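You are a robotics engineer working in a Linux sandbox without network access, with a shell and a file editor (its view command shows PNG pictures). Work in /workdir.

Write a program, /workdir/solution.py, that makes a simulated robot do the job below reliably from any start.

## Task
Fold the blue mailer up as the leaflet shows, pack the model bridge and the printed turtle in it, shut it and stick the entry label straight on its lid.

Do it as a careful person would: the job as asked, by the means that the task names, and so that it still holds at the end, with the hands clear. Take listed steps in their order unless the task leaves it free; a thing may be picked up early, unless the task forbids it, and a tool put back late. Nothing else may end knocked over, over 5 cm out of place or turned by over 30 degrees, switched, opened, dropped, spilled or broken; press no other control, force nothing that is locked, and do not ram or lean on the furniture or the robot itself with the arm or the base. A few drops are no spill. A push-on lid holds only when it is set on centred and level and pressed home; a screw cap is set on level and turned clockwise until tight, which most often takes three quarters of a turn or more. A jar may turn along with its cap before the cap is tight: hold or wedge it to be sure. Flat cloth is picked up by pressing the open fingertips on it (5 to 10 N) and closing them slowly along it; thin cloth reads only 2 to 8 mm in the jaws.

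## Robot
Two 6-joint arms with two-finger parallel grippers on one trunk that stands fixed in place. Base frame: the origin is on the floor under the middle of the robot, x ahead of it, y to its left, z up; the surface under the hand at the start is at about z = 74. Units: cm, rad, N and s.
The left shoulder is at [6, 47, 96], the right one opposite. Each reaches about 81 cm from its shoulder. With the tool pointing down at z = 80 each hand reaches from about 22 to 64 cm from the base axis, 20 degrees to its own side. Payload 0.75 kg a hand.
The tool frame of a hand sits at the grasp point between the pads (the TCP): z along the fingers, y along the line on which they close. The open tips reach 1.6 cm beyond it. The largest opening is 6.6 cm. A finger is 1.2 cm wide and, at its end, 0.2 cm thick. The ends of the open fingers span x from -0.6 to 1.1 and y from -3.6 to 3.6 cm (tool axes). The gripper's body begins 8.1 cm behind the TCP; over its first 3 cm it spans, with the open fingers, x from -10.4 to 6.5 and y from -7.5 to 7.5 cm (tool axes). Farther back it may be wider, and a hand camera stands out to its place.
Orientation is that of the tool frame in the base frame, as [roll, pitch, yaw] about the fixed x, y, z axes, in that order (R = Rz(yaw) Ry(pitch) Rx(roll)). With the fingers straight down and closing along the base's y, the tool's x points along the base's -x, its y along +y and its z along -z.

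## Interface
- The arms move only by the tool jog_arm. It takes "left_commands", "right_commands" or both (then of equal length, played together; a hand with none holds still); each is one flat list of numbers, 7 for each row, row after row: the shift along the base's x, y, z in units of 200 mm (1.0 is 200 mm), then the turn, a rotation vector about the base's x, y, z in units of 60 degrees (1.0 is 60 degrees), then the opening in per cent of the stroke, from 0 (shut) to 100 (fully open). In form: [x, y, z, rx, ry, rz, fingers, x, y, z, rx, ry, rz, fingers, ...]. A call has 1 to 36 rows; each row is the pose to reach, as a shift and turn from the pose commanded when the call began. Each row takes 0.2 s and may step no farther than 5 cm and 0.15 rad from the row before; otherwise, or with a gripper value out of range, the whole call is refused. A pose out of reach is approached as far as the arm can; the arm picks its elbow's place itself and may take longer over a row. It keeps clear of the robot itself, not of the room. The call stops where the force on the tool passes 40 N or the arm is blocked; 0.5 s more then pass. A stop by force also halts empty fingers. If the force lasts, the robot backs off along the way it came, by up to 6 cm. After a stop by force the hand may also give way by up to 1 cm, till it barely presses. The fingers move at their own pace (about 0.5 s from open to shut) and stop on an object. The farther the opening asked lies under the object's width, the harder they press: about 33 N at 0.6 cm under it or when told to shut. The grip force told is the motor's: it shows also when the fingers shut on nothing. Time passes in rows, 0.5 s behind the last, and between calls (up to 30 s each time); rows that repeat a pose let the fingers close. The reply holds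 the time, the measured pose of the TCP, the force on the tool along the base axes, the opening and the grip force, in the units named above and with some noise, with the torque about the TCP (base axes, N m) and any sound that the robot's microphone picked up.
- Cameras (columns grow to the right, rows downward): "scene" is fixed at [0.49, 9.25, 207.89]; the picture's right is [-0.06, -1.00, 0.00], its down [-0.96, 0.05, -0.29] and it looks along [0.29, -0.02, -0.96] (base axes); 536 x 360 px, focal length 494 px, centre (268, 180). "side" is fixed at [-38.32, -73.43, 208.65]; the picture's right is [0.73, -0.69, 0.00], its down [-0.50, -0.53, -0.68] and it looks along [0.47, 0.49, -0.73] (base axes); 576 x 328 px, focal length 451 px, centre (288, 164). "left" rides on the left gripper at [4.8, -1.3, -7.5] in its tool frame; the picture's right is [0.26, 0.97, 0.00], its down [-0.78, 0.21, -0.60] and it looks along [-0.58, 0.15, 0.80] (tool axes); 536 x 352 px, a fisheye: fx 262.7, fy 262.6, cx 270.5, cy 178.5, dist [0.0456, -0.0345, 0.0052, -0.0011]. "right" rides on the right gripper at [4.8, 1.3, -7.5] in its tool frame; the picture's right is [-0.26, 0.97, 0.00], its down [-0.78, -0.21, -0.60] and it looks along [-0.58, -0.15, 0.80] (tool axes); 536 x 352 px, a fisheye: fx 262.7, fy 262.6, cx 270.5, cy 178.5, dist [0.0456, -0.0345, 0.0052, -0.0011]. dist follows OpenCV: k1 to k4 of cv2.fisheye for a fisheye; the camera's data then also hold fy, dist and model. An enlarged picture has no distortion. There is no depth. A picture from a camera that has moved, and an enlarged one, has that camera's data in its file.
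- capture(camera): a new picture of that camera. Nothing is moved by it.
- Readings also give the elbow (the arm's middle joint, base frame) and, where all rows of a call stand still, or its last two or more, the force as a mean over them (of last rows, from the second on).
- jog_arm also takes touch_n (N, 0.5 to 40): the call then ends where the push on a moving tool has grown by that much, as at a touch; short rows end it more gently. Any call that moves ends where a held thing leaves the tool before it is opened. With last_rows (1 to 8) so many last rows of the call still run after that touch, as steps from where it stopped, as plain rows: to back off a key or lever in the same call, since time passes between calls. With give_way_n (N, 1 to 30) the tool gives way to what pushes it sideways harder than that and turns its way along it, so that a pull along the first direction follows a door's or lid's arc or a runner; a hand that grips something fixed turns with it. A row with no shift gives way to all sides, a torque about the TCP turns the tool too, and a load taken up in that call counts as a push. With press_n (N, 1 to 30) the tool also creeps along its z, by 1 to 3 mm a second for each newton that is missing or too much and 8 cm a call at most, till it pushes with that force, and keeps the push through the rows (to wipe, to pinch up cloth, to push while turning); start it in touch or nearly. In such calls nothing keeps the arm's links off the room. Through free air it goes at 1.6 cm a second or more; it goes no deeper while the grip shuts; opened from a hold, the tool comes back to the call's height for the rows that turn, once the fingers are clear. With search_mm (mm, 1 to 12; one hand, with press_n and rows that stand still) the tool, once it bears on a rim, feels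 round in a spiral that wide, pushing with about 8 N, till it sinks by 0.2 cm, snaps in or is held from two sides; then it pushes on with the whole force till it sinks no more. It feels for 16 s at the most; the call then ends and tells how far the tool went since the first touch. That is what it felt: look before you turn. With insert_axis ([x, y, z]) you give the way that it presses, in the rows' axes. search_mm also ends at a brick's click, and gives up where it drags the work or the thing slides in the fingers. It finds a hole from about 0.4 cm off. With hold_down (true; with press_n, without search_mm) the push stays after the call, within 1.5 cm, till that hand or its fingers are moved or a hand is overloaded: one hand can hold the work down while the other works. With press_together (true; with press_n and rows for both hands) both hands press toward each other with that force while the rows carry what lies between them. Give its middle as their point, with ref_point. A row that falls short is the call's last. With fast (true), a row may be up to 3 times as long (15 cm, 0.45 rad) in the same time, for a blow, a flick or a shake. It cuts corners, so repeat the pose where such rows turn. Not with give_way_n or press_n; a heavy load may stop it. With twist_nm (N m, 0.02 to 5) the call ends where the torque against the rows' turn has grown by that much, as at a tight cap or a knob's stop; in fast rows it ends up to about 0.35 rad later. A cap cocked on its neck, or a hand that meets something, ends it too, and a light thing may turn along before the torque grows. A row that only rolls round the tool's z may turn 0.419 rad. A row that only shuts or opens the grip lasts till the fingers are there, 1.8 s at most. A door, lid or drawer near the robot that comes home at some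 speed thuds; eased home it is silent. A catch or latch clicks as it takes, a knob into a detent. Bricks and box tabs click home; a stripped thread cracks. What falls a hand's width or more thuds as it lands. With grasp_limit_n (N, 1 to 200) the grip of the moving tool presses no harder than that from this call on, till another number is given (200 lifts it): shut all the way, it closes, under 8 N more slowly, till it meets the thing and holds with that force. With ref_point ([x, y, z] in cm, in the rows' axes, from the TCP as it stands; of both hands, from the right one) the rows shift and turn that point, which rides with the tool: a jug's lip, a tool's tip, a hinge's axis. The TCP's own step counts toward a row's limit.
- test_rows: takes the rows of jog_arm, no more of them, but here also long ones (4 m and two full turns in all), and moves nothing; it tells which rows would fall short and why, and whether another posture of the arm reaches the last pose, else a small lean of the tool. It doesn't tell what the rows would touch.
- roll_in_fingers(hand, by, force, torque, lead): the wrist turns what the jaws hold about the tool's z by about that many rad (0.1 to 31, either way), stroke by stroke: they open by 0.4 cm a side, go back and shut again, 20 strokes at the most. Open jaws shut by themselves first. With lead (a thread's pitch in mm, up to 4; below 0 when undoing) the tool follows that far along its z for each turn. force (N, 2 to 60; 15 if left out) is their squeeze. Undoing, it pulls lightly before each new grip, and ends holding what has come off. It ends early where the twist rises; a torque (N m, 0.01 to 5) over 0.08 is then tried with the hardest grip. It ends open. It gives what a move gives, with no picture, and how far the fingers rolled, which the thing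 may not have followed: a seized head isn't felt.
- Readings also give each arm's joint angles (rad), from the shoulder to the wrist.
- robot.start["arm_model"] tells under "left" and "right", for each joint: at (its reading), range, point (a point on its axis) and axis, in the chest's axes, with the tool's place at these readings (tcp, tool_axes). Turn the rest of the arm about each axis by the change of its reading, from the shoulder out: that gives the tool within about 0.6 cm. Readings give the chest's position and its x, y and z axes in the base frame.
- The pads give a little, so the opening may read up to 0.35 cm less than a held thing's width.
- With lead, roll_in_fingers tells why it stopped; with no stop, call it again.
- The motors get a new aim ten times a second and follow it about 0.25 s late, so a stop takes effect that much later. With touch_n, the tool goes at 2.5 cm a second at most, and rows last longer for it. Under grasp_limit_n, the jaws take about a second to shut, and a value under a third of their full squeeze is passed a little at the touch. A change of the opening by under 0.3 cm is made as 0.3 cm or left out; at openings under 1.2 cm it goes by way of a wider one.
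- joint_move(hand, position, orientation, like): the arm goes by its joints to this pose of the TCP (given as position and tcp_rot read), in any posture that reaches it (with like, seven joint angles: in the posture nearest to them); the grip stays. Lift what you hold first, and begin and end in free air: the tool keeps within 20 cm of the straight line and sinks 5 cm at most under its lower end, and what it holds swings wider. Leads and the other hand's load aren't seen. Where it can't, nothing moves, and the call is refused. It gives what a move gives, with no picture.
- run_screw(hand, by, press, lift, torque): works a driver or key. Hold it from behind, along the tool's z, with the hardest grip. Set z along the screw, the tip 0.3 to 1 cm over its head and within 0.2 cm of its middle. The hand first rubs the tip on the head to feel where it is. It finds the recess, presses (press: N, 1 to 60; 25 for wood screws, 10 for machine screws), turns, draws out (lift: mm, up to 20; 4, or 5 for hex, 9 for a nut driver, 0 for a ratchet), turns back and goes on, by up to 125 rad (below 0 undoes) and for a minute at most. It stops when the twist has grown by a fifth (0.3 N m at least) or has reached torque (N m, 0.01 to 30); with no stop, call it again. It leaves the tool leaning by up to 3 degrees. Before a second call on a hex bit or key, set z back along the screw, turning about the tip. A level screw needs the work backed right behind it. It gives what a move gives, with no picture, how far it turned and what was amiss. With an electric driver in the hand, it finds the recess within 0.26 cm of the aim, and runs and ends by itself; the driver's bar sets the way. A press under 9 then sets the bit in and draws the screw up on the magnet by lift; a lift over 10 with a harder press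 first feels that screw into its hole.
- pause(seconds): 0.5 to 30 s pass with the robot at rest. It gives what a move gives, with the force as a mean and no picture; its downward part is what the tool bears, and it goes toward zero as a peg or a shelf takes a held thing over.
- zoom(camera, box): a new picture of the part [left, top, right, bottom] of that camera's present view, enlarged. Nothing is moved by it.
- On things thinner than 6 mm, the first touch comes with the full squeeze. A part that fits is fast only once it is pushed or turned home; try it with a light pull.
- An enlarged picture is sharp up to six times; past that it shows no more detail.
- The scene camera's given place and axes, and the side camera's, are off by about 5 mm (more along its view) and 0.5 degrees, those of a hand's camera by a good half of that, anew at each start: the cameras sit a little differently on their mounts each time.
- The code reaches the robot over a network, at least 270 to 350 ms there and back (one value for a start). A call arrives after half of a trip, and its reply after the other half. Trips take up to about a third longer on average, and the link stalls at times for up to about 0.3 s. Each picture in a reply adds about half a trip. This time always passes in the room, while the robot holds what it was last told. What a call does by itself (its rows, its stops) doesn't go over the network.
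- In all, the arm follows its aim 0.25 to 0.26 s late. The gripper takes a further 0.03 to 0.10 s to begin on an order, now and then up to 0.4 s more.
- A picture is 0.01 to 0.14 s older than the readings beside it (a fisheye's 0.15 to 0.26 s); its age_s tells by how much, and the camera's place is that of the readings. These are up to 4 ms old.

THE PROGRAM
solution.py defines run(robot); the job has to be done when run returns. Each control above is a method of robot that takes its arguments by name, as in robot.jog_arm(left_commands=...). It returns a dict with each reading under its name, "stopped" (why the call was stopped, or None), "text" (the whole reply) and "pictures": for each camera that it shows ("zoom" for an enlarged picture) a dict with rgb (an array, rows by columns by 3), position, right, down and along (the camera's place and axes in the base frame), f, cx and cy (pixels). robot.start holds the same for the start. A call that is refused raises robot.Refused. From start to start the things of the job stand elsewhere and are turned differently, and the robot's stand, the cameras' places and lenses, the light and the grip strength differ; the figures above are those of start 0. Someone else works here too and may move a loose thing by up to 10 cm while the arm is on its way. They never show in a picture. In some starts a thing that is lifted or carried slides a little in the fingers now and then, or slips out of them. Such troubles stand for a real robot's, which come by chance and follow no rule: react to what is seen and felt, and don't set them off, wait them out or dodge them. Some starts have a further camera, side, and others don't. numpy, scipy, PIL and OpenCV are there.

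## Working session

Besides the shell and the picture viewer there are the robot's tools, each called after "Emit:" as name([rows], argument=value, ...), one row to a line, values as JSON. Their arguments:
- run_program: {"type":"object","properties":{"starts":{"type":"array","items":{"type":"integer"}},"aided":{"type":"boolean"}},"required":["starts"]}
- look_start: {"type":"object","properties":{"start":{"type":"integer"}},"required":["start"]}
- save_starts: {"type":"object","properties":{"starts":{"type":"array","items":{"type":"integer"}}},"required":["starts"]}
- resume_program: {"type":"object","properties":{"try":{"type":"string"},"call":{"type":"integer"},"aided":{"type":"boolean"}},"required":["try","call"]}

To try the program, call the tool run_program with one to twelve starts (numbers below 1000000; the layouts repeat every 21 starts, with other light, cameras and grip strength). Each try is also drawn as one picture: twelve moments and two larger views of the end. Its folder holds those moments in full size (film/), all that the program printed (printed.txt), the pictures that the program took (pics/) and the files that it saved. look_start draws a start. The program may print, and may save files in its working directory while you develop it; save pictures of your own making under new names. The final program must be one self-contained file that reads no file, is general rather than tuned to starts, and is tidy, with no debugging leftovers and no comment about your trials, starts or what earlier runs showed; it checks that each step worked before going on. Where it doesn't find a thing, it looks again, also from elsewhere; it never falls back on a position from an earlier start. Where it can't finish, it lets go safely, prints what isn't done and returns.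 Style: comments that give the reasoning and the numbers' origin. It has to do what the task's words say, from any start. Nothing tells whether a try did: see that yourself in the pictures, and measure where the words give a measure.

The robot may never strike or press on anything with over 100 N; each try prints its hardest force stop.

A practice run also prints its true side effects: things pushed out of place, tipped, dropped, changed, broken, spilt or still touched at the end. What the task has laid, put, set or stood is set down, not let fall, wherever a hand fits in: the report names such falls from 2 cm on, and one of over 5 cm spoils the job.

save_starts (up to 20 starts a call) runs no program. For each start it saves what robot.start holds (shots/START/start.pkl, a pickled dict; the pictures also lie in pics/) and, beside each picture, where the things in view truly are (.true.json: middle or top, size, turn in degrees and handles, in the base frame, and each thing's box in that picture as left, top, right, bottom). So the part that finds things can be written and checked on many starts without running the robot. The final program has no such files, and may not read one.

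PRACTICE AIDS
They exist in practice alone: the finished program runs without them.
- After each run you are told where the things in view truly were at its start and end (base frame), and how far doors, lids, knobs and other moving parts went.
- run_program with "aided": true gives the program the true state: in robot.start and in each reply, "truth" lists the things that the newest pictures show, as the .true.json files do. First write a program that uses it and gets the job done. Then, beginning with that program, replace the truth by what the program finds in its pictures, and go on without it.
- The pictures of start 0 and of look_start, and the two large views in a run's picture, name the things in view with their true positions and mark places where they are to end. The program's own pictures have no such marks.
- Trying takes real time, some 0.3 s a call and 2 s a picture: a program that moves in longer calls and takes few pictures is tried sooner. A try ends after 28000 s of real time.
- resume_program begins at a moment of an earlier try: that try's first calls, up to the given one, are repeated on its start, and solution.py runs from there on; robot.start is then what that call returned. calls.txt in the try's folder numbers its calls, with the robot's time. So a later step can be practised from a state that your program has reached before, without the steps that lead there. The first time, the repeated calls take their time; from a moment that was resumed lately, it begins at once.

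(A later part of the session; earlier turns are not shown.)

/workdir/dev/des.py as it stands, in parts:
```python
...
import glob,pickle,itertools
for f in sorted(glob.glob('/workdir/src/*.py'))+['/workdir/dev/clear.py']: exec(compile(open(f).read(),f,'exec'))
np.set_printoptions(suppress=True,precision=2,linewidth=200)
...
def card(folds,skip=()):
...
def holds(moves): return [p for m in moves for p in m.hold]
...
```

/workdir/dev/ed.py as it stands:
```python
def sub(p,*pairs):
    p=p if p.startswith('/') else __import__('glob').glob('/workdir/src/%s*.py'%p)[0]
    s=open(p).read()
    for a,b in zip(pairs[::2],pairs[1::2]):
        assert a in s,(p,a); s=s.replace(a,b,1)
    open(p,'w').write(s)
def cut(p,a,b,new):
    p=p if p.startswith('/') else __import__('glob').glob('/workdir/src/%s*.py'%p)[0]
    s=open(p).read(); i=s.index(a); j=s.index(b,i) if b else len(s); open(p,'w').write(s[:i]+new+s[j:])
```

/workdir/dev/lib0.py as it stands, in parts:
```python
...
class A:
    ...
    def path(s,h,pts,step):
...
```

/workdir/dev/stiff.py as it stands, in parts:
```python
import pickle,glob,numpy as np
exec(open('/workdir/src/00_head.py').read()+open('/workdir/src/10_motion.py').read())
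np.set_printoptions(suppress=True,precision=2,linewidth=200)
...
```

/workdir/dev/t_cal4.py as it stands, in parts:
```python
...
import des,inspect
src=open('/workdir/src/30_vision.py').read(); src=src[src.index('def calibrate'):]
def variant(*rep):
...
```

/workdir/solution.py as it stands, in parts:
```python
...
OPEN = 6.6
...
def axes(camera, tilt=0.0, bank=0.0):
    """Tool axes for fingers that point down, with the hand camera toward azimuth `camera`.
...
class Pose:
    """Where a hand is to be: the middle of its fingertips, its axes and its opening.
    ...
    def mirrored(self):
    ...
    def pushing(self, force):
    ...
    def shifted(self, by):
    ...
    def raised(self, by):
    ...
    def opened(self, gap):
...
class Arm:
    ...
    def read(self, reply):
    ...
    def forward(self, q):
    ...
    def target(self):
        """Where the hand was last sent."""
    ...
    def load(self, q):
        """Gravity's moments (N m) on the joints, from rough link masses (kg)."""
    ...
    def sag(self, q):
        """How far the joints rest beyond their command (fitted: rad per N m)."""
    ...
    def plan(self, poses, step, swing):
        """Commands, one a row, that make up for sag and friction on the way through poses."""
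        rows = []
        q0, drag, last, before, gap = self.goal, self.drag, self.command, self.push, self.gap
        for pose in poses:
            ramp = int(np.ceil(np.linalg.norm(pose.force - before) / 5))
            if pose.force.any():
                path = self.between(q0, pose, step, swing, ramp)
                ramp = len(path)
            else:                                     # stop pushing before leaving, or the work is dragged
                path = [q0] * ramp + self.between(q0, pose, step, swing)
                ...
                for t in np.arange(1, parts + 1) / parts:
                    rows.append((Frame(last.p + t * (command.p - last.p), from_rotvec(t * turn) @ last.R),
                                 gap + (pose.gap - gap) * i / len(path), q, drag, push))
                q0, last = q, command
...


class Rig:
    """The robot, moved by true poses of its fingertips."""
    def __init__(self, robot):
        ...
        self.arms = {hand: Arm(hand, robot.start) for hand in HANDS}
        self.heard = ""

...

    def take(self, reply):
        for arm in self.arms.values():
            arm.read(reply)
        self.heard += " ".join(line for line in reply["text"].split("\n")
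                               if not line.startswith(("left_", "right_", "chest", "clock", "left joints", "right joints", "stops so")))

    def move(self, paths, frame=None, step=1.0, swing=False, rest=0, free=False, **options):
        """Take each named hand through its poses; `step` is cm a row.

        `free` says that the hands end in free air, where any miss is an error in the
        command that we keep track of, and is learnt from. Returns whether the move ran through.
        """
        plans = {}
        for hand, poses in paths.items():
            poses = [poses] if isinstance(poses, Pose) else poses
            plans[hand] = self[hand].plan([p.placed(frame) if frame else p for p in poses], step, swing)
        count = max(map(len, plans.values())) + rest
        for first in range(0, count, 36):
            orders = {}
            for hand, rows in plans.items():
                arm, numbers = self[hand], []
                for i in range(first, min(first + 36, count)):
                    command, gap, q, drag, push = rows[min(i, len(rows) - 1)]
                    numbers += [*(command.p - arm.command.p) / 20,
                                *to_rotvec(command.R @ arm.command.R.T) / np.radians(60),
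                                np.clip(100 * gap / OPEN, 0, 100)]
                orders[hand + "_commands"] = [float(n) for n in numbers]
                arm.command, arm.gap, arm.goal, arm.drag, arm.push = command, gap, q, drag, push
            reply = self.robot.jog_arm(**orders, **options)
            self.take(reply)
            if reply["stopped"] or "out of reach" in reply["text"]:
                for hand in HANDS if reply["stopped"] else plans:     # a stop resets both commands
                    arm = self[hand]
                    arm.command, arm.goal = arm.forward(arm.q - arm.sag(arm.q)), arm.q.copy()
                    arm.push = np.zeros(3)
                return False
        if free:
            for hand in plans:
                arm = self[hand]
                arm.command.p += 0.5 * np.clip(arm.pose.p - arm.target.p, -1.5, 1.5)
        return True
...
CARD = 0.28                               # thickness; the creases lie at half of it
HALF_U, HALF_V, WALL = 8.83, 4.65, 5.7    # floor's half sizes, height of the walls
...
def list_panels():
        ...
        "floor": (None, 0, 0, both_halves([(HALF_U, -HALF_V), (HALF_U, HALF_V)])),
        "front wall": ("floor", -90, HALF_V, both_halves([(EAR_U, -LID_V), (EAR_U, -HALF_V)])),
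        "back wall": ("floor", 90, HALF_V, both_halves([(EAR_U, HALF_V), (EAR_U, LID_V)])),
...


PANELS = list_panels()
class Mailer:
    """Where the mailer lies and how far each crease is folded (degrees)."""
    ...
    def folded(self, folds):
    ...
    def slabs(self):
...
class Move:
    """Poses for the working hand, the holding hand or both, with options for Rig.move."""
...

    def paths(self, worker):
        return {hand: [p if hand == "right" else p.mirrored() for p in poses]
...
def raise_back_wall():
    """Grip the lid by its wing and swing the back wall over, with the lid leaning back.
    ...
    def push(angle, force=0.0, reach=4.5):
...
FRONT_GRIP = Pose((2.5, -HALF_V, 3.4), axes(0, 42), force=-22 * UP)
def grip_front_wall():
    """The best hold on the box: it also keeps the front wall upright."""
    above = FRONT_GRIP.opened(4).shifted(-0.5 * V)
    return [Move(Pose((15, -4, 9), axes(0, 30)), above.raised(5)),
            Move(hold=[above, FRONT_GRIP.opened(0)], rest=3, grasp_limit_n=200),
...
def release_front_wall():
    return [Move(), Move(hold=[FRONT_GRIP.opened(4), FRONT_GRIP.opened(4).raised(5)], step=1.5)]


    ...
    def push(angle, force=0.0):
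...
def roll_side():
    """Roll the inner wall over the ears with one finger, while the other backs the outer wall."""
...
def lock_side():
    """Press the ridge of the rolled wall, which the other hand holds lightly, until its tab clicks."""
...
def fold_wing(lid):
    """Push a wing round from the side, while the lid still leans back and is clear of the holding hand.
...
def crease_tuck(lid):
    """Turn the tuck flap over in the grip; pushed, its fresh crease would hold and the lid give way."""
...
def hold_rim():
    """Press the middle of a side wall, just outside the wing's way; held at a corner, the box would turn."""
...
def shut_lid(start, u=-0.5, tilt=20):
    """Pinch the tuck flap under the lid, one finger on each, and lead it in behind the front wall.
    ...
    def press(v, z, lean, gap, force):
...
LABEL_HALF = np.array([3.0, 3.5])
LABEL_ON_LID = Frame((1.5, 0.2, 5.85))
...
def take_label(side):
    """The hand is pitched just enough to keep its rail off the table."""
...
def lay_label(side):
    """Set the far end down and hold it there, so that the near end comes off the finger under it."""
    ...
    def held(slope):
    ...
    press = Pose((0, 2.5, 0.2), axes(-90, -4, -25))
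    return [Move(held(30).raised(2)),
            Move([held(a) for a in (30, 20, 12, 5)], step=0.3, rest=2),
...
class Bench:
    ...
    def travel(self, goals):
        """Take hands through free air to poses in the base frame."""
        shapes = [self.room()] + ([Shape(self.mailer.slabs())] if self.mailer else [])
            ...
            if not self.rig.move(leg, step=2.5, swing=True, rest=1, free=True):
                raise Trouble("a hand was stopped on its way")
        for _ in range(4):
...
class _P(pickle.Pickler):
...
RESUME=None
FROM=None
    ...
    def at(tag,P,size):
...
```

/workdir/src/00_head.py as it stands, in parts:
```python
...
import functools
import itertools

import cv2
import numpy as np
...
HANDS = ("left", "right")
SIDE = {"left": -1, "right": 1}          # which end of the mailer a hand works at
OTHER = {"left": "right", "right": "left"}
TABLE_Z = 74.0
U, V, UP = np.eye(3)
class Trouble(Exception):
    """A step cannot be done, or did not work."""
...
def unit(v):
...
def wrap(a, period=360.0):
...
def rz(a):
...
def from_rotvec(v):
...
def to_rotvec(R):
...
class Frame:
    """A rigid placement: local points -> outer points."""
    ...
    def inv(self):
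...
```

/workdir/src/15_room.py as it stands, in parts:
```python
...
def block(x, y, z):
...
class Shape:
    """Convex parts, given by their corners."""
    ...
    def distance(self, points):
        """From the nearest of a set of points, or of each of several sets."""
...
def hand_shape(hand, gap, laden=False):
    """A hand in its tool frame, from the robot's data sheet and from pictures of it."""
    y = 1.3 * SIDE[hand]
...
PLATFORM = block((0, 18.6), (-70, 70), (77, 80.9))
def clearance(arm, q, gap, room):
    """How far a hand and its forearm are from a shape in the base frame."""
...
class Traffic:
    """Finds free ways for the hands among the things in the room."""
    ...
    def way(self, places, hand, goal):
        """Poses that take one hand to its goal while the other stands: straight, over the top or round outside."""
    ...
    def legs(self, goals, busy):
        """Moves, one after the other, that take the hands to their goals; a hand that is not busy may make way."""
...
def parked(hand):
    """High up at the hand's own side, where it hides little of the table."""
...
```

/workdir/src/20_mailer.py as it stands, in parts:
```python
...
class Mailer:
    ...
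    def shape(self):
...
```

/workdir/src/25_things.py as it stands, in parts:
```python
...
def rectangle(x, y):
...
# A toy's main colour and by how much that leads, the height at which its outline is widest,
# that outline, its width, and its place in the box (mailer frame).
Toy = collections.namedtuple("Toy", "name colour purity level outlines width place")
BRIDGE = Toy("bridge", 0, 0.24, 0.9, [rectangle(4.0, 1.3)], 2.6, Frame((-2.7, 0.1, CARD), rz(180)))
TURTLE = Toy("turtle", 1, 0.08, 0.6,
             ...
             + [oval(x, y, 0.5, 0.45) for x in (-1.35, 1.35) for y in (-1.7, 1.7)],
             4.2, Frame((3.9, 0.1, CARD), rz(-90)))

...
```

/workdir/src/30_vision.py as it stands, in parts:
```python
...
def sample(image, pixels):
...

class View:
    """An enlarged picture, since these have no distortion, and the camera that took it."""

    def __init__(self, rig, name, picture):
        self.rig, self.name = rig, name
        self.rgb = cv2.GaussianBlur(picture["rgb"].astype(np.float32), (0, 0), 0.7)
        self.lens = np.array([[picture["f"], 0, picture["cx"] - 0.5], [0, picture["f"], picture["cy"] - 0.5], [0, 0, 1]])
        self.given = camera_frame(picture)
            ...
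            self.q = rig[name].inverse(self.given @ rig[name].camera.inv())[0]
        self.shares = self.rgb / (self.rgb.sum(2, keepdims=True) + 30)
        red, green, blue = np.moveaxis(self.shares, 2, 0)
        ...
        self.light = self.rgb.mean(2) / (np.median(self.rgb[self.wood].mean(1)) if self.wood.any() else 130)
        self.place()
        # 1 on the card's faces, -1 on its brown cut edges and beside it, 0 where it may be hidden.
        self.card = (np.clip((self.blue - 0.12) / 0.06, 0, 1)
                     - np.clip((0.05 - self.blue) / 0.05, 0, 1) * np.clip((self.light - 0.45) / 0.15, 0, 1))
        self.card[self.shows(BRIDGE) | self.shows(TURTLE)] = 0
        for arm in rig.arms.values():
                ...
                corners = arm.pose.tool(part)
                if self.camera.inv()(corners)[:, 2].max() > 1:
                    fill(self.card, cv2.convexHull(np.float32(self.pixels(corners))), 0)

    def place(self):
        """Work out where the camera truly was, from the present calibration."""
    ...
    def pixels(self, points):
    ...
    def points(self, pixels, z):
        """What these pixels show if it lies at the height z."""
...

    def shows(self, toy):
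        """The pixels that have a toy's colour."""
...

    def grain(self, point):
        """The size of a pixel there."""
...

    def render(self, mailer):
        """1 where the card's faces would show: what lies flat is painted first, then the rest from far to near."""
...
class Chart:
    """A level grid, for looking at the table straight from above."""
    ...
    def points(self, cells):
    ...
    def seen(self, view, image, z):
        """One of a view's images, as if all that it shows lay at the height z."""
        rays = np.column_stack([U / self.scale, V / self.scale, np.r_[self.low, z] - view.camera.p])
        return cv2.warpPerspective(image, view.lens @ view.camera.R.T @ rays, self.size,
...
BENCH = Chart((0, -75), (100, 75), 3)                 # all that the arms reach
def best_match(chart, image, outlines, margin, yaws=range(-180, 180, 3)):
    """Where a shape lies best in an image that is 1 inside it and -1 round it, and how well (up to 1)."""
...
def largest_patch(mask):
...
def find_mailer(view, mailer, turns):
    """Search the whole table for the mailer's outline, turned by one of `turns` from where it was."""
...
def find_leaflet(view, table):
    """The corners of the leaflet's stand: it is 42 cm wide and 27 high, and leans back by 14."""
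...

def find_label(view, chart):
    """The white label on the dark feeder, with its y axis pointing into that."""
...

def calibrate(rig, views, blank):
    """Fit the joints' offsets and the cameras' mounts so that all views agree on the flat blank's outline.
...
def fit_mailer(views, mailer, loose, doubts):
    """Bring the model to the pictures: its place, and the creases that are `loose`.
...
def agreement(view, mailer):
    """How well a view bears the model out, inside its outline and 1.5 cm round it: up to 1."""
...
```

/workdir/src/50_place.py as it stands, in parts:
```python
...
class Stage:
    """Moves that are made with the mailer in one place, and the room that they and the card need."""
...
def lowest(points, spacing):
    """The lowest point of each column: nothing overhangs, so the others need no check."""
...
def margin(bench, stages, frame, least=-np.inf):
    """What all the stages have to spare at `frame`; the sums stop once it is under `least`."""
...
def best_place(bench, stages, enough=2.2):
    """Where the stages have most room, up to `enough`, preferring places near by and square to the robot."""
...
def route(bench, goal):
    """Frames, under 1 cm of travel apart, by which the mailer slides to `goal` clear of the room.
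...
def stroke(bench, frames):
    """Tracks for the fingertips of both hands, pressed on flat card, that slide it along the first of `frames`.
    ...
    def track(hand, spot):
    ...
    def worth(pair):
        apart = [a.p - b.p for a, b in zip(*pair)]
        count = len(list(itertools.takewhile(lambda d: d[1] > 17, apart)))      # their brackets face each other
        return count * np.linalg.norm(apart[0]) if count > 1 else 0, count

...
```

```bash
cd /workdir && for r in 053 054 055 056 058 061 065; do grep -h '^  S\|!!' runs/${r}_start12/log.txt | sed -E 's/ (lbe|rbe|lfe|rfe|liw|riw|low|row|lwt|rwt)=(8[8-9]|9[0-2])\b//g' | cut -c1-170; done; grep -n "pack\|slide" runs/058_start12/solution.py | tail -5 | cut -c1-250
```

```text
  S  [36.7, 1.5, 74.2] -88.0 0 llw=24
  S back [36.4, 1.5, 74.1] -87.0 0 bw=91 fw=15 lbe=-45 llw=24 l=-54 rbe=-44 rlw=4
  S dragged [40.5, 0.2, 74.1] -89.0 0 bw=91 fw=15 lbe=-45 llw=24 l=-54 rbe=-44 rlw=4
  S front [40.6, 0.2, 74.1] -89.0 0 bw=88 fw=88 lbe=-45 lfe=-12 llw=24 l=-54 rbe=-44 rfe=-12
  S grip [40.5, 0.0, 74.2] -89.0 0 bw=88 fw=90 lbe=-45 lfe=-12 llw=24 l=-54 rbe=-44 rfe=-12
  S be [40.5, 0.1, 74.2] -89.0 0 bw=80 fw=90 lbe=-45 lfe=-12 llw=24 l=-54 rfe=-12
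  S fe [40.5, 0.1, 74.2] -89.0 0 bw=80 fw=90 lbe=-45 lfe=-12 llw=24 l=-54 rfe=84
  S lift [40.5, 0.0, 74.2] -89.0 0 bw=80 fw=91 lbe=-44 lfe=-12 llw=24 l=-54 rfe=84 riw=14 rwt=10
  S rise [40.5, 0.0, 74.2] -89.0 0 bw=80 fw=90 lbe=-44 lfe=-12 llw=24 l=-54 rfe=86 riw=14 row=45 rwt=10
  S roll [40.4, -0.1, 74.2] -90.0 0 bw=80 fw=90 lbe=-44 lfe=-12 llw=24 l=-54 rbe=86 rfe=86 riw=64 row=52 rwt=42
  S  [40.5, 0.0, 74.2] -89.0 0 bw=80 fw=90 lbe=-44 lfe=-12 llw=24 l=-54 rfe=86 riw=14 row=45 rwt=10
  !! 9 heard: click
  S press [40.4, 0.0, 74.2] -89.0 0 bw=82 fw=91 lbe=-44 lfe=-12 llw=24 l=-54
  S off [40.3, -0.1, 74.1] -88.0 0 bw=88 fw=91 lbe=-44 lfe=-12 llw=24 l=-54
  S  [40.3, -0.1, 74.1] -88.0 0 bw=88 fw=91 lbe=-44 lfe=-12 llw=24 l=-54
  S grip2 [40.2, 0.1, 74.2] -87.0 0 bw=89 fw=90 lbe=-44 lfe=-12 llw=24 l=-54
  S be2 [40.2, 0.1, 74.2] -87.0 0 bw=90 fw=90 lbe=93 lfe=-12 llw=24 l=-54
  S fe2 [40.2, 0.1, 74.2] -88.0 0 bw=90 fw=90 lbe=93 lfe=85 llw=24 l=-54
  S lift2 [40.2, 0.1, 74.2] -87.0 0 bw=90 fw=90 lbe=93 lfe=85 liw=11 llw=24 l=-54
  S  [40.2, 0.1, 74.2] -88.0 0 bw=90 fw=90 lbe=93 lfe=85 llw=24 l=-54
  S lift2 [40.2, 0.1, 74.2] -87.0 0 bw=90 fw=90 lbe=93 lfe=85 liw=23 llw=24 l=-54
  S rise2 [40.2, 0.1, 74.2] -87.0 0 bw=90 fw=90 lbe=93 lfe=85 liw=23 llw=24 l=-54
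  !! 6 heard: click
  S roll2 [40.4, -0.1, 74.1] -87.0 0 bw=90 fw=90 liw=85 llw=24 lwt=94 l=-54 riw=85 rwt=94
  S  [40.4, -0.1, 74.1] -87.0 0 bw=90 fw=90 liw=85 llw=24 lwt=94 l=-54 riw=85 rwt=94
  S  [35.2, -0.1, 74.1] -90.0 0 bw=90 fw=90 liw=85 llw=24 lwt=94 l=-54 riw=85 rwt=94
  S  [35.2, -0.1, 74.1] -90.0 0 bw=90 fw=90 liw=85 llw=24 lwt=94 l=-54 riw=85 rwt=94
  S gl [36.0, -4.7, 74.9] -91.0 9 bw=91 fw=90 liw=85 llw=13 lwt=94 l=-12 riw=85 rwt=94
  S rw [33.6, -4.1, 74.1] -90.0 0 bw=91 fw=90 liw=85 llw=24 lwt=94 l=-24 riw=86 rlw=43 rwt=94
  S gr [33.5, -4.5, 74.4] -90.0 2 bw=91 fw=90 liw=85 llw=24 lwt=94 l=-4 riw=86 rlw=43 rwt=94
  S lw [33.5, -4.8, 74.2] -89.0 1 bw=91 fw=90 liw=85 llw=92 lwt=94 l=-4 riw=86 rlw=43 rwt=94
  S corner [33.5, -4.8, 74.2] -89.0 1 bw=91 fw=90 liw=85 llw=92 lwt=94 l=-3 riw=86 rlw=43 rwt=94
  S tuck [33.9, -5.0, 74.2] -88.0 0 bw=91 fw=90 liw=85 llw=92 lwt=94 l=5 riw=86 rlw=43 rwt=94 tf=47
  !! 1 stopped in row 17 (right hand): the held thing left the tool; the commanded pose is now the measured one
  S shut [34.8, -4.8, 74.2] -88.0 0 bw=91 fw=89 liw=85 llw=92 lwt=94 l=82 riw=86 rlw=-20 rwt=95 tf=96
  S  [34.8, -4.8, 74.2] -88.0 0 bw=91 fw=89 liw=85 llw=92 lwt=94 l=82 riw=84 rlw=-20 rwt=95 tf=96
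  S  [35.2, -0.1, 74.1] -90.0 0 bw=90 fw=90 liw=85 llw=24 lwt=94 l=-54 riw=85 rwt=94
  S g1 [35.1, 0.3, 74.2] -89.0 0 bw=90 fw=90 liw=85 llw=24 lwt=94 l=-54 riw=85 rwt=94
  S lw [35.6, 0.4, 74.1] -89.0 0 bw=90 fw=90 liw=85 llw=92 lwt=94 l=-59 riw=85 rwt=94
  S g2 [35.5, 0.1, 74.1] -89.0 0 bw=90 fw=90 liw=85 llw=92 lwt=94 l=-59 riw=85 rwt=94
  S tuck [35.4, 0.2, 74.2] -87.0 0 bw=90 fw=90 liw=86 llw=92 lwt=93 l=-43 riw=86 rwt=94 tf=56
  S rw [36.3, 0.1, 74.1] -89.0 0 bw=90 fw=90 liw=85 llw=92 lwt=94 l=-51 riw=86 rlw=90 rwt=94 tf=56
  S corner [36.3, 0.1, 74.2] -89.0 0 bw=90 fw=90 liw=85 llw=92 lwt=94 l=-49 riw=86 rlw=90 rwt=94 tf=56
  !! 4 stopped in row 12 (right hand): the force on the tool passed its limit at 41 N (the readings are from after the stop); the commanded pose is now the measured one
  S shut [34.7, -0.7, 76.7] -105.0 33 bw=91 fw=91 liw=86 llw=92 lwt=94 l=-38 riw=86 rlw=89 rwt=93 tf=172
  S  [27.1, -44.7, 89.2] -151.0 5 bw=90 fw=90 liw=86 llw=92 lwt=94 l=-10 riw=86 rlw=89 rwt=93 tf=172
  S  [36.3, 0.1, 74.1] -89.0 0 bw=90 fw=90 liw=85 llw=92 lwt=94 l=-51 riw=86 rlw=90 rwt=94 tf=56
  S corner [36.3, 0.1, 74.2] -89.0 0 bw=90 fw=90 liw=85 llw=92 lwt=95 l=-51 riw=86 rlw=90 rwt=94 tf=56
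  S shut [36.2, 0.3, 74.1] -90.0 0 bw=91 fw=89 liw=85 llw=92 lwt=94 l=92 riw=86 rlw=90 rwt=94 tf=88
  S  [36.2, 0.3, 74.1] -90.0 0 bw=91 fw=89 liw=85 llw=92 lwt=94 l=92 riw=86 rlw=90 rwt=94 tf=88
1062:    if 'packed' in todo:
1063:        job.slide('right',Frame((35,0,74),rz(-90))); job.travel({h:parked(h) for h in HANDS}); d.truth(); d.all()
1065:        job.pack(toy('printed turtle'),4.2,Frame((3.9,.3,0),rz(-90)),axes(0,0,12))
1066:        job.pack(toy('model bridge'),2.6,Frame((-2.7,.1,0),rz(180)),axes(0,0,0))
1067:        job.travel({'left':parked('left')}); d.all(); d.look(job.mailer.frame.p,25,('scene',)); mark('packed',robot,job)
```

```bash
cd /workdir && python3 - <<'EOF'
import sys; sys.path.insert(0,'/workdir/dev')
from ed import *
cut('10','    def take(self, reply):',None,'''    def take(self, reply):
        for arm in self.arms.values():
            arm.read(reply)
        self.clicks += sum("heard" in line and "click" in line for line in reply["text"].split("\\n"))

    def move(self, paths, step=1.0, swing=False, rest=0, free=False, **options):
        """Take each named hand through its poses; `step` is cm a row.

        `free` says that the hands end in free air, where any miss is an error in the
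        command that we keep track of, and is learnt from. Returns whether the move ran through.
        """
        plans = {hand: self[hand].plan([poses] if isinstance(poses, Pose) else poses, step, swing)
                 for hand, poses in paths.items()}
        count = max(map(len, plans.values())) + rest
        holding = {hand: arm.target.pushing(0.9 * arm.push) for hand, arm in self.arms.items()
                   if hand not in plans and arm.push.any()}
        if not self.play({hand: rows + rows[-1:] * (count - len(rows)) for hand, rows in plans.items()}, options):
            if holding:                               # a stop also ends the other hand's push
                self.move(holding)
            return False
        if free:
            for hand in plans:
                arm = self[hand]
                arm.command.p += 0.5 * np.clip(arm.pose.p - arm.target.p, -1.5, 1.5)
        return True

    def play(self, plans, options):
        """Send rows to the robot, 36 at a time."""
        while any(plans.values()):
            orders, reached = {}, {}
            for hand, rows in plans.items():
                start = self[hand].command
                orders[hand + "_commands"] = [float(n) for command, gap, *_ in rows[:36] for n in (
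                    *(command.p - start.p) / 20, *to_rotvec(command.R @ start.R.T) / np.radians(60),
                    np.clip(100 * gap / OPEN, 0, 100))]
            reply = self.robot.jog_arm(**orders, **options)
            for hand, rows in plans.items():
                arm = self[hand]
                arm.command, arm.gap, arm.goal, arm.drag, arm.push = rows[:36][-1]
            self.take(reply)
            if not reply["stopped"] and "out of reach" not in reply["text"]:
                plans = {hand: rows[36:] for hand, rows in plans.items()}
                continue
            for hand in HANDS if reply["stopped"] else plans:     # a stop resets both commands
                arm = self[hand]
                arm.command, arm.goal, arm.push = arm.forward(arm.q - arm.sag(arm.q)), arm.q.copy(), np.zeros(3)
            # Card that slides from between the jaws is taken for a lost load; then the fold goes on.
            row = re.search(r"stopped in row (\\d+).*left the tool", reply["text"])
            if not row or any(arm.laden for arm in self.arms.values()):
                return False
            for hand, rows in plans.items():
                command, *rest = rows[min(int(row[1]), len(rows)) - 1]
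                plans[hand] = [(blend(self[hand].command, command, t), *rest) for t in (0.35, 0.7, 1)] + rows[int(row[1]):]
        return True

''')
sub('10','self.heard = ""','self.clicks = 0','orders, reached = {}, {}','orders = {}',
'''                    rows.append((Frame(last.p + t * (command.p - last.p), from_rotvec(t * turn) @ last.R),
                                 gap + (pose.gap - gap) * i / len(path), q, drag, push))''',
'''                    rows.append((blend(last, command, t), gap + (pose.gap - gap) * i / len(path), q, drag, push))''')
sub('00','import itertools\n','import itertools\nimport re\n')
open('/workdir/src/00_head.py','a').write('''
def blend(a, b, share):
    return Frame(a.p + share * (b.p - a.p), from_rotvec(share * to_rotvec(b.R @ a.R.T)) @ a.R)


def apart(a, b, size=10):
    """How far two frames put a thing of this size from itself."""
    return np.linalg.norm(a.p - b.p) + size * np.linalg.norm(to_rotvec(b.R @ a.R.T))

''')
sub('50',"apart = [a.p - b.p for a, b in zip(*pair)]","spans = [a.p - b.p for a, b in zip(*pair)]","17, apart)","17, spans)","norm(apart[0])","norm(spans[0])")
# split Camera from View
s=open('/workdir/src/30_vision.py').read()
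def grab(a,b):
    global s
    i=s.index(a); j=s.index(b,i); t=s[i:j]; s=s[:i]+s[j:]; return t
geo=grab('    def place(self):','    def shows(self')+grab('    def grain(self','    def render(self')
init=grab('        self.lens =','        self.shares =')
s=s.replace('''class View:
    """An enlarged picture, since these have no distortion, and the camera that took it."""

    def __init__(self, rig, name, picture):
        self.rig, self.name = rig, name
''','''class Camera:
    """The camera that took a picture, without distortion: enlarged pictures have none."""

    def __init__(self, rig, name, picture):
        self.rig, self.name = rig, name
        self.size = np.array(picture["rgb"].shape[1::-1])
'''+init+'        self.place()\n\n'+geo+'''
class View(Camera):
    """A picture, and what its colours tell."""

    def __init__(self, rig, name, picture):
        super().__init__(rig, name, picture)
''').replace('''        self.place()
        # 1 on''','        # 1 on')
s=s.replace('self.camera','self.eye').replace('view.camera','view.eye')
open('/workdir/src/30_vision.py','w').write(s)
cut('30','def find_label','def calibrate','''def find_label(view):
    """The white label on the dark feeder, with its y axis pointing into that: roughly, then finely."""
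    chart = BENCH
    for _ in range(2):
        white = np.float32((view.light > 0.8) & ~view.wood & (view.card <= 0))
        white = cv2.morphologyEx(chart.seen(view, white, LABEL_Z), cv2.MORPH_CLOSE, np.ones((chart.scale,) * 2))
        dark = chart.seen(view, np.float32(view.light < 0.65), LABEL_Z) * (1 - white)
        image = white - dark - 0.5 * chart.seen(view, np.float32(view.wood), LABEL_Z)
        place, match = best_match(chart, image, [rectangle(*LABEL_HALF)], 1.4, np.arange(0, 180, 9 / chart.scale))
        ahead, behind = (sample(dark, chart.cells(place(block((-4, 0, 4), (5 * s, 7 * s), [0])))).mean() for s in (1, -1))
        chart = Chart(place.p[:2] - 9, place.p[:2] + 9, 13)
    return place @ Frame((LABEL_Z - TABLE_Z) * UP, rz(180 * (behind > ahead))) if match > 0.65 else None


def toy_patch(view, toy):
    """The middle of the largest patch of a toy's colour, and its area (cm2)."""
    cells = np.argwhere(largest_patch(BENCH.seen(view, np.float32(view.shows(toy)), TABLE_Z + toy.level) > 0.5))
    return BENCH.points(cells.sum(0)[::-1] / max(len(cells), 1)), len(cells) / BENCH.scale ** 2


def find_toy(view, toy):
    """A toy by its colour and outline, with its x axis along it."""
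    middle = toy_patch(view, toy)[0]
    chart = Chart(middle - 7, middle + 7, 12)
    mask = chart.seen(view, np.float32(view.shows(toy)), TABLE_Z + toy.level)
    place, match = best_match(chart, 2 * mask - 1, toy.outlines, 0.7)
    return place if match > 0.65 else None


''')
EOF
cat > src/55_bench.py <<'EOF'

# ---------------------------------------------------------------- the bench

# From where each hand looks at the blank to learn its own errors: fingertips, camera's azimuth, tilt, bank.
# They span the postures of the folds, and are high enough for errors of 3 cm.
LOOKS = [(11, 0, 17, 0, 0, 0), (10, 6, 12, 40, 5, 25), (17, 0, 12, 0, 25, 0), (16, -4, 12, -20, 30, 20),
         (6, -2, 12, 0, -12, 15), (7, -8, 14, -50, 0, 0), (3, -9, 15, -90, 0, 0), (11, -8, 12, -90, 0, -32),
         (7, -6, 12, -115, -15, -20)]


class Bench:
    """What lies where on the table, and the ways in which the hands look, travel and shift things."""

    def __init__(self, robot):
        self.robot = robot
        self.rig = Rig(robot)
        self.cameras = {name: Camera(self.rig, name, robot.start["pictures"][name]) for name in ("scene", *HANDS)}
        self.room = Shape([PLATFORM])
        self.table = self.leaflet = self.label = self.mailer = None
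        self.toys = {}                    # name: frame, of those that lie on the table
        self.locked = set()               # creases that cannot move any more
        self.holds = {}                   # hand: the mailer's frame when it took hold of it

    # ---- looking

    def view(self, name, middle=None, size=None):
        """A new picture: of `size` cm round a point, or else of all that the camera sees well."""
        camera = self.cameras[name]
        half = camera.size / 2 * (0.85 if name in HANDS else 1, 1)
        centre = camera.size / 2
        if middle is not None:
            half = np.minimum(half, half / half[1] * size / 2 / camera.grain(middle))
            centre = np.clip(camera.pixels(middle), half, camera.size - half)
        box = [int(n) for n in (*centre - half, *centre + half)]
        return View(self.rig, name, self.robot.zoom(camera=name, box=box)["pictures"]["zoom"])

    def search(self, what, find, *first):
        """Find a thing: in the view given, in the scene with the hands out of the way, then from each free hand."""
        def views():
            yield from first
            self.park()
            yield self.view("scene")
            for hand, (x, y) in itertools.product(set(HANDS) - set(self.holds), ((36, 35), (45, 15))):
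                self.travel({hand: Pose((x, -SIDE[hand] * y, TABLE_Z + 25), axes(-90 * SIDE[hand], -20), OPEN)})
                yield self.view(hand)

        for view in views():
            found = find(view)
            if found is not None:
                return found
        raise Trouble(f"the {what} is nowhere to be seen")

    def survey(self):
        """Find everything, and learn the arms' and cameras' errors from the flat blank."""
        self.park()
        view = self.view("scene")
        table = self.search("table", find_table, view)
        self.table = ConvexHull(table)
        self.leaflet = self.search("leaflet", lambda view: find_leaflet(view, table), view)
        self.look_at_label(view)
        for _ in range(3):
            flat = Mailer(on_table(35, 0, 0))
            self.mailer = self.search("blank", lambda view: find_mailer(view, flat, range(-180, 180, 3)))
            middle = self.mailer.frame(5 * V)
            views = [self.view("scene", middle, 50)]
            above = Frame(np.clip(middle, (33, -8, 0), (40, 8, TABLE_Z)), rz(-90))
            for hand in HANDS:
                for look in LOOKS:
                    pose = Move(Pose(look[:3], axes(*look[3:]), OPEN)).paths(hand)[hand][0].placed(above)
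                    if self.rig[hand].ease(pose.tool)[1] > 0.5:
                        self.travel({hand: pose}, exactly=False)
                        views.append(self.view(hand))
                self.park()
            blank, miss = calibrate(self.rig, views, self.mailer.frame)
            self.mailer = Mailer(blank)
            self.look()
            if miss < 1.0 and apart(blank, self.mailer.frame) < 0.3:
                self.look_at_label(self.view("scene", self.label.p, 30))
                return
        raise Trouble("the cameras do not agree on where the blank lies")

    def look_at_label(self, view):
        self.label = self.search("label", find_label, view)
        self.room = Shape([PLATFORM, self.leaflet, self.label(FEEDER), self.label(block((-3, 3), (-3.5, 3.5), (-7.5, 0)))])

    def look(self, expected=None):
        """Bring the model of the mailer up to date; `expected` names the creases that were just worked on."""
        expected, before = expected or {}, self.mailer
        guess = before.folded(expected)
        doubts = {name: (int(min(angle, before.folds[name])) - 20, int(max(angle, before.folds[name])) + 25)
                  for name, angle in expected.items()}
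        loose = [name for name in guess.showing if name in expected or abs(guess.folds[name]) > 4 and name not in self.locked]
        doubts = {name: doubts[name] for name in doubts if name in loose}
        for again in (False, True):
            corners = np.vstack(list(guess.slabs.values()))
            views = [self.view("scene", (corners.min(0) + corners.max(0)) / 2, np.ptp(corners, axis=0).max() + 6)]
            views += [self.view(hand) for hand in HANDS if np.linalg.norm(self.rig[hand].pose.p - guess.frame.p) < 35]
            self.mailer = fit_mailer(views, guess, loose, doubts)
            if again or agreement(views[0], self.mailer) > 0.75:
                return
            guess = self.search("mailer", lambda view: find_mailer(view, guess, range(-60, 61, 3)), self.view("scene"))

    def look_at_toys(self):
        view = self.view("scene")
        for toy in TOYS:
            place = find_toy(view, toy)
            if place and not self.in_box(place.p):
                self.toys[toy.name] = place

    def in_box(self, point):
        return np.all(np.abs(self.mailer.frame.inv()((*point[:2], TABLE_Z))[:2]) < (HALF_U - 1, HALF_V))

    def on_table(self, points):
        """How far inside the table's edge a set of points lies, or each of several sets."""
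        return -(points[..., :2] @ self.table.equations[:, :2].T + self.table.equations[:, 2]).max(axis=(-2, -1))

    # ---- moving the hands

    def shapes(self, but=None):
        """All that a hand has to keep clear of."""
        toys = [self.toys[toy.name](toy.bulk) for toy in TOYS if toy.name in self.toys and toy is not but]
        return [Shape(self.room.parts + toys)] + ([self.mailer.shape] if self.mailer else [])

    def travel(self, goals, exactly=True):
        """Take hands through free air to poses in the base frame."""
        for leg in Traffic(self.rig, self.shapes()).legs(goals, self.holds):
            if not self.rig.move(leg, step=2.5, swing=True, rest=1, free=True):
                raise Trouble("a hand was stopped on its way")
        for _ in range(4 * exactly):
            if all(np.linalg.norm(self.rig[hand].pose.p - goal.p) < 0.4 for hand, goal in goals.items()):
                break
            self.rig.move(goals, rest=1, free=True)

    def park(self, hands=HANDS):
        goals = {hand: parked(hand).opened(self.rig[hand].gap) for hand in hands
                 if hand not in self.holds and np.linalg.norm(self.rig[hand].target.p - parked(hand).p) > 5}
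        if goals:
            self.travel(goals, exactly=False)

    def placed(self, worker, move, frame=None):
        """A move in the base frame. A hand that holds the mailer stays where it took hold."""
        return {hand: [pose.placed(self.holds.get(hand) or frame or self.mailer.frame) for pose in poses]
                for hand, poses in move.paths(worker).items()}

    def approach(self, worker, move):
        """Go to where a fold begins, and look once more from there. Returns whether the mailer lay still."""
        frame = self.mailer.frame
        self.travel({hand: poses[0] for hand, poses in self.placed(worker, move).items()})
        self.look()
        return apart(frame, self.mailer.frame) < 1.0

    def perform(self, worker, moves, frame=None):
        for move in moves:
            self.rig.move(self.placed(worker, move, frame), **move.options)

    def take_hold(self, hand):
        """Have this hand grip the front wall and press the mailer down by it."""
        if hand in self.holds:
            return
        self.let_go()
        first, *rest = grip_front_wall()
        self.travel({OTHER[hand]: standing_by(OTHER[hand])}, exactly=False)
        if not any(self.approach(OTHER[hand], first) for _ in range(3)):
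            raise Trouble("the mailer does not lie still")
        self.perform(OTHER[hand], rest)
        self.holds[hand] = self.mailer.frame
        self.mailer = self.mailer.folded({"front wall": 90})
        self.look()

    def let_go(self):
        for hand in list(self.holds):
            self.perform(OTHER[hand], release_front_wall())
            del self.holds[hand]

    # ---- moving things

    def bring(self, stage, later=(), holder=None):
        """Have the mailer lie where a stage has room, and if it can be the `later` ones too."""
        for least in (0.9, 0.4, 0.1, 0.1):
            stay = margin(self, [stage], self.mailer.frame) > least
            goal = self.mailer.frame if stay else best_place(self, [stage, *later])
            if not stay and margin(self, [stage, *later], goal) < 1.5:
                goal = best_place(self, [stage])
            frames = [] if stay else route(self, goal)
            outline = lowest(self.mailer.frame.inv()(self.mailer.shape.points), 2.0)
            self.clear_toys(np.vstack([goal(stage.points), *(frame(outline) for frame in frames)]))
            if holder:
                self.take_hold(holder)
            if stay:
                return
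            if holder:
                self.slide(holder, goal)
            else:
                self.drag(goal)
        if stage.ease(self.rig, self.mailer.frame) < 0 or margin(self, [stage], self.mailer.frame) < -0.4:
            raise Trouble("there is no room on the table for the next fold")

    def drag(self, goal):
        """Press the fingertips of both hands on the card and slide it to `goal`, stroke by stroke."""
        for _ in range(12):
            frame, frames = self.mailer.frame, route(self, goal)
            tracks = stroke(self, frames)
            self.travel({hand: track[0].raised(2) for hand, track in tracks.items()})
            self.look()
            if apart(frame, self.mailer.frame) > 1.0:
                continue
            # 14 N hold the card firmly, and 0.45 of that is its friction on the table.
            pulls = {hand: [pose.pushing(6 * unit(way + 1e-3 * UP) - 14 * UP) for pose, way in
                            zip(track, np.gradient([pose.p for pose in track], axis=0))] for hand, track in tracks.items()}
            self.rig.move({hand: [track[0], track[0].pushing(-14 * UP), pulls[hand][0]] for hand, track in tracks.items()})
            through = self.rig.move(pulls, step=3, rest=2)
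            self.rig.move({hand: self.rig[hand].pose.raised(3) for hand in HANDS})
            self.mailer = Mailer(frames[len(tracks["left"]) - 1] if through else frame, self.mailer.folds)
            self.look()
            if len(tracks["left"]) == len(frames):
                return

    def slide(self, hand, goal):
        """Move the mailer by its front wall."""
        self.travel({OTHER[hand]: standing_by(OTHER[hand])}, exactly=False)
        hold = self.mailer.frame.inv() @ self.holds[hand]
        grip = Move(FRONT_GRIP.pushing(-2 * UP)).paths(hand)[hand][0]
        self.rig.move({hand: [grip.placed(frame @ hold) for frame in route(self, goal)]}, step=1.5, rest=2)
        self.holds[hand] = goal @ hold
        self.perform(OTHER[hand], [Move(hold=FRONT_GRIP)])
        self.mailer = Mailer(goal, self.mailer.folds)
        self.look()

    def clear_toys(self, points):
        """Set a toy aside if the card or a hand is going to come near it."""
        def room(place):
            return np.linalg.norm(points[points[:, 2] < TABLE_Z + 4, :2] - place[:2], axis=1).min()

        self.look_at_toys()
        for toy in TOYS:
            if toy.name in self.toys and min(room(corner) for corner in self.toys[toy.name](toy.bulk)) < 2.5:
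                self.let_go()
                self.park(["right"])
                others = np.vstack([self.mailer.shape.points] + [self.toys[name].p for name in self.toys if name != toy.name])
                spots = [spot for spot in block(range(30, 57, 2), range(20, 53, 2), [TABLE_Z])
                         if self.on_table(spot[None]) > 6 and self.room.distance(spot[None]) > 10
                         and np.linalg.norm(others - spot, axis=1).min() > 9]
                if not spots:
                    raise Trouble(f"there is no room to set the {toy.name} aside")
                x, y, _ = max(spots, key=lambda spot: min(room(spot), 8) + min(spot[1], 46) - 0.2 * abs(spot[0] - 46))
                self.carry(toy, lambda: [on_table(x, y, yaw) for yaw in (0, 180)])

    def grips(self, toy, places):
        """The best hand, its grip across the toy, and of `places` the best to set it down at."""
        def worth(choice):
            hand, grip, place = choice
            spare = 2.0
            for pose in (grip.placed(self.toys[toy.name]), grip.opened(toy.width).placed(place)):
                for height in (0, 4, 8):
                    q, ease = self.rig[hand].ease(pose.raised(height).tool)
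                    if ease < 0:
                        return -99
                    spare = min(spare, ease, *(clearance(self.rig[hand], q, pose.gap, shape) + 0.8 for shape in shapes))
            return spare - 1.5 * abs(grip.R[2, 0]) - 4 * abs(grip.R[2, 1])

        shapes = self.shapes(but=toy)
        grips = [Pose((0, 0, 0.45), axes(turn, tilt, bank), toy.width + 2.2)
                 for turn in (0, 180) for tilt in (0, -12, 12, -24, 24, 36) for bank in (0, -12, 12)]
        best = max(itertools.product(["left"], grips, places), key=worth)
        if worth(best) < -2:
            raise Trouble(f"no hand can take the {toy.name} there")
        return best

    def carry(self, toy, places):
        """Take a toy from the table and set it down at one of the frames that `places` gives."""
        for _ in range(4):
            self.toys[toy.name] = self.search(toy.name, lambda view: find_toy(view, toy), self.view("scene"))
            hand, grip, place = self.grips(toy, choices := places())
            arm = self.rig[hand]
            self.travel({hand: grip.placed(self.toys[toy.name]).raised(3).opened(OPEN)})
            lying = find_toy(self.view(hand), toy) or find_toy(self.view("scene"), toy)
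            if not lying or np.linalg.norm(lying.p - self.toys[toy.name].p) > 1.5:
                self.park([hand])
                continue
            take = grip.placed(Frame(lying.p, rz(wrap(lying.yaw - self.toys[toy.name].yaw, 180)) @ self.toys[toy.name].R))
            self.rig.move({hand: [take.raised(2), take]}, rest=1)
            self.rig.move({hand: take.opened(0)}, rest=4, grasp_limit_n=20)
            arm.laden = True
            del self.toys[toy.name]
            try:
                if not self.rig.move({hand: take.opened(0).raised(2)}) or arm.read_gap < toy.width - 1.5:
                    raise Trouble(f"the {toy.name} is not in the fingers")
                height = 7.5 if self.in_box(place.p) else 2.5
                self.travel({hand: grip.placed(place).opened(0).raised(height)})
                put = grip.placed(places()[choices.index(place)]).opened(0)
                self.rig.move({hand: [put.raised(height), put]}, rest=2)
            except Trouble as trouble:
                if arm.read_gap > 1:
                    raise
                print(f"Once more: {trouble}.")
                arm.laden = False
                self.park([hand])
                continue
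            arm.laden = False
            self.rig.move({hand: put.opened(arm.read_gap + 0.8)}, rest=2)
            self.rig.move({hand: put.opened(arm.gap).raised(height + 0.5)}, grasp_limit_n=200)
            if not self.in_box(place.p):
                self.toys[toy.name] = place
            return
        raise Trouble(f"the {toy.name} could not be carried")

EOF
cat > src/60_job.py <<'EOF'

# ---------------------------------------------------------------- the job

class Job(Bench):
    """The leaflet's steps. Each is looked at afterwards, and made again if it has not worked."""

    def angle(self, *creases):
        return sum(self.mailer.folds[name] for name in creases)

    def stage(self, worker, moves, folds=None):
        return Stage(worker, moves, {**self.mailer.folds, **(folds or {})})

    def until(self, done, step, failure, tries=3):
        for _ in range(tries):
            if done():
                return
            try:
                step()
            except Trouble as trouble:
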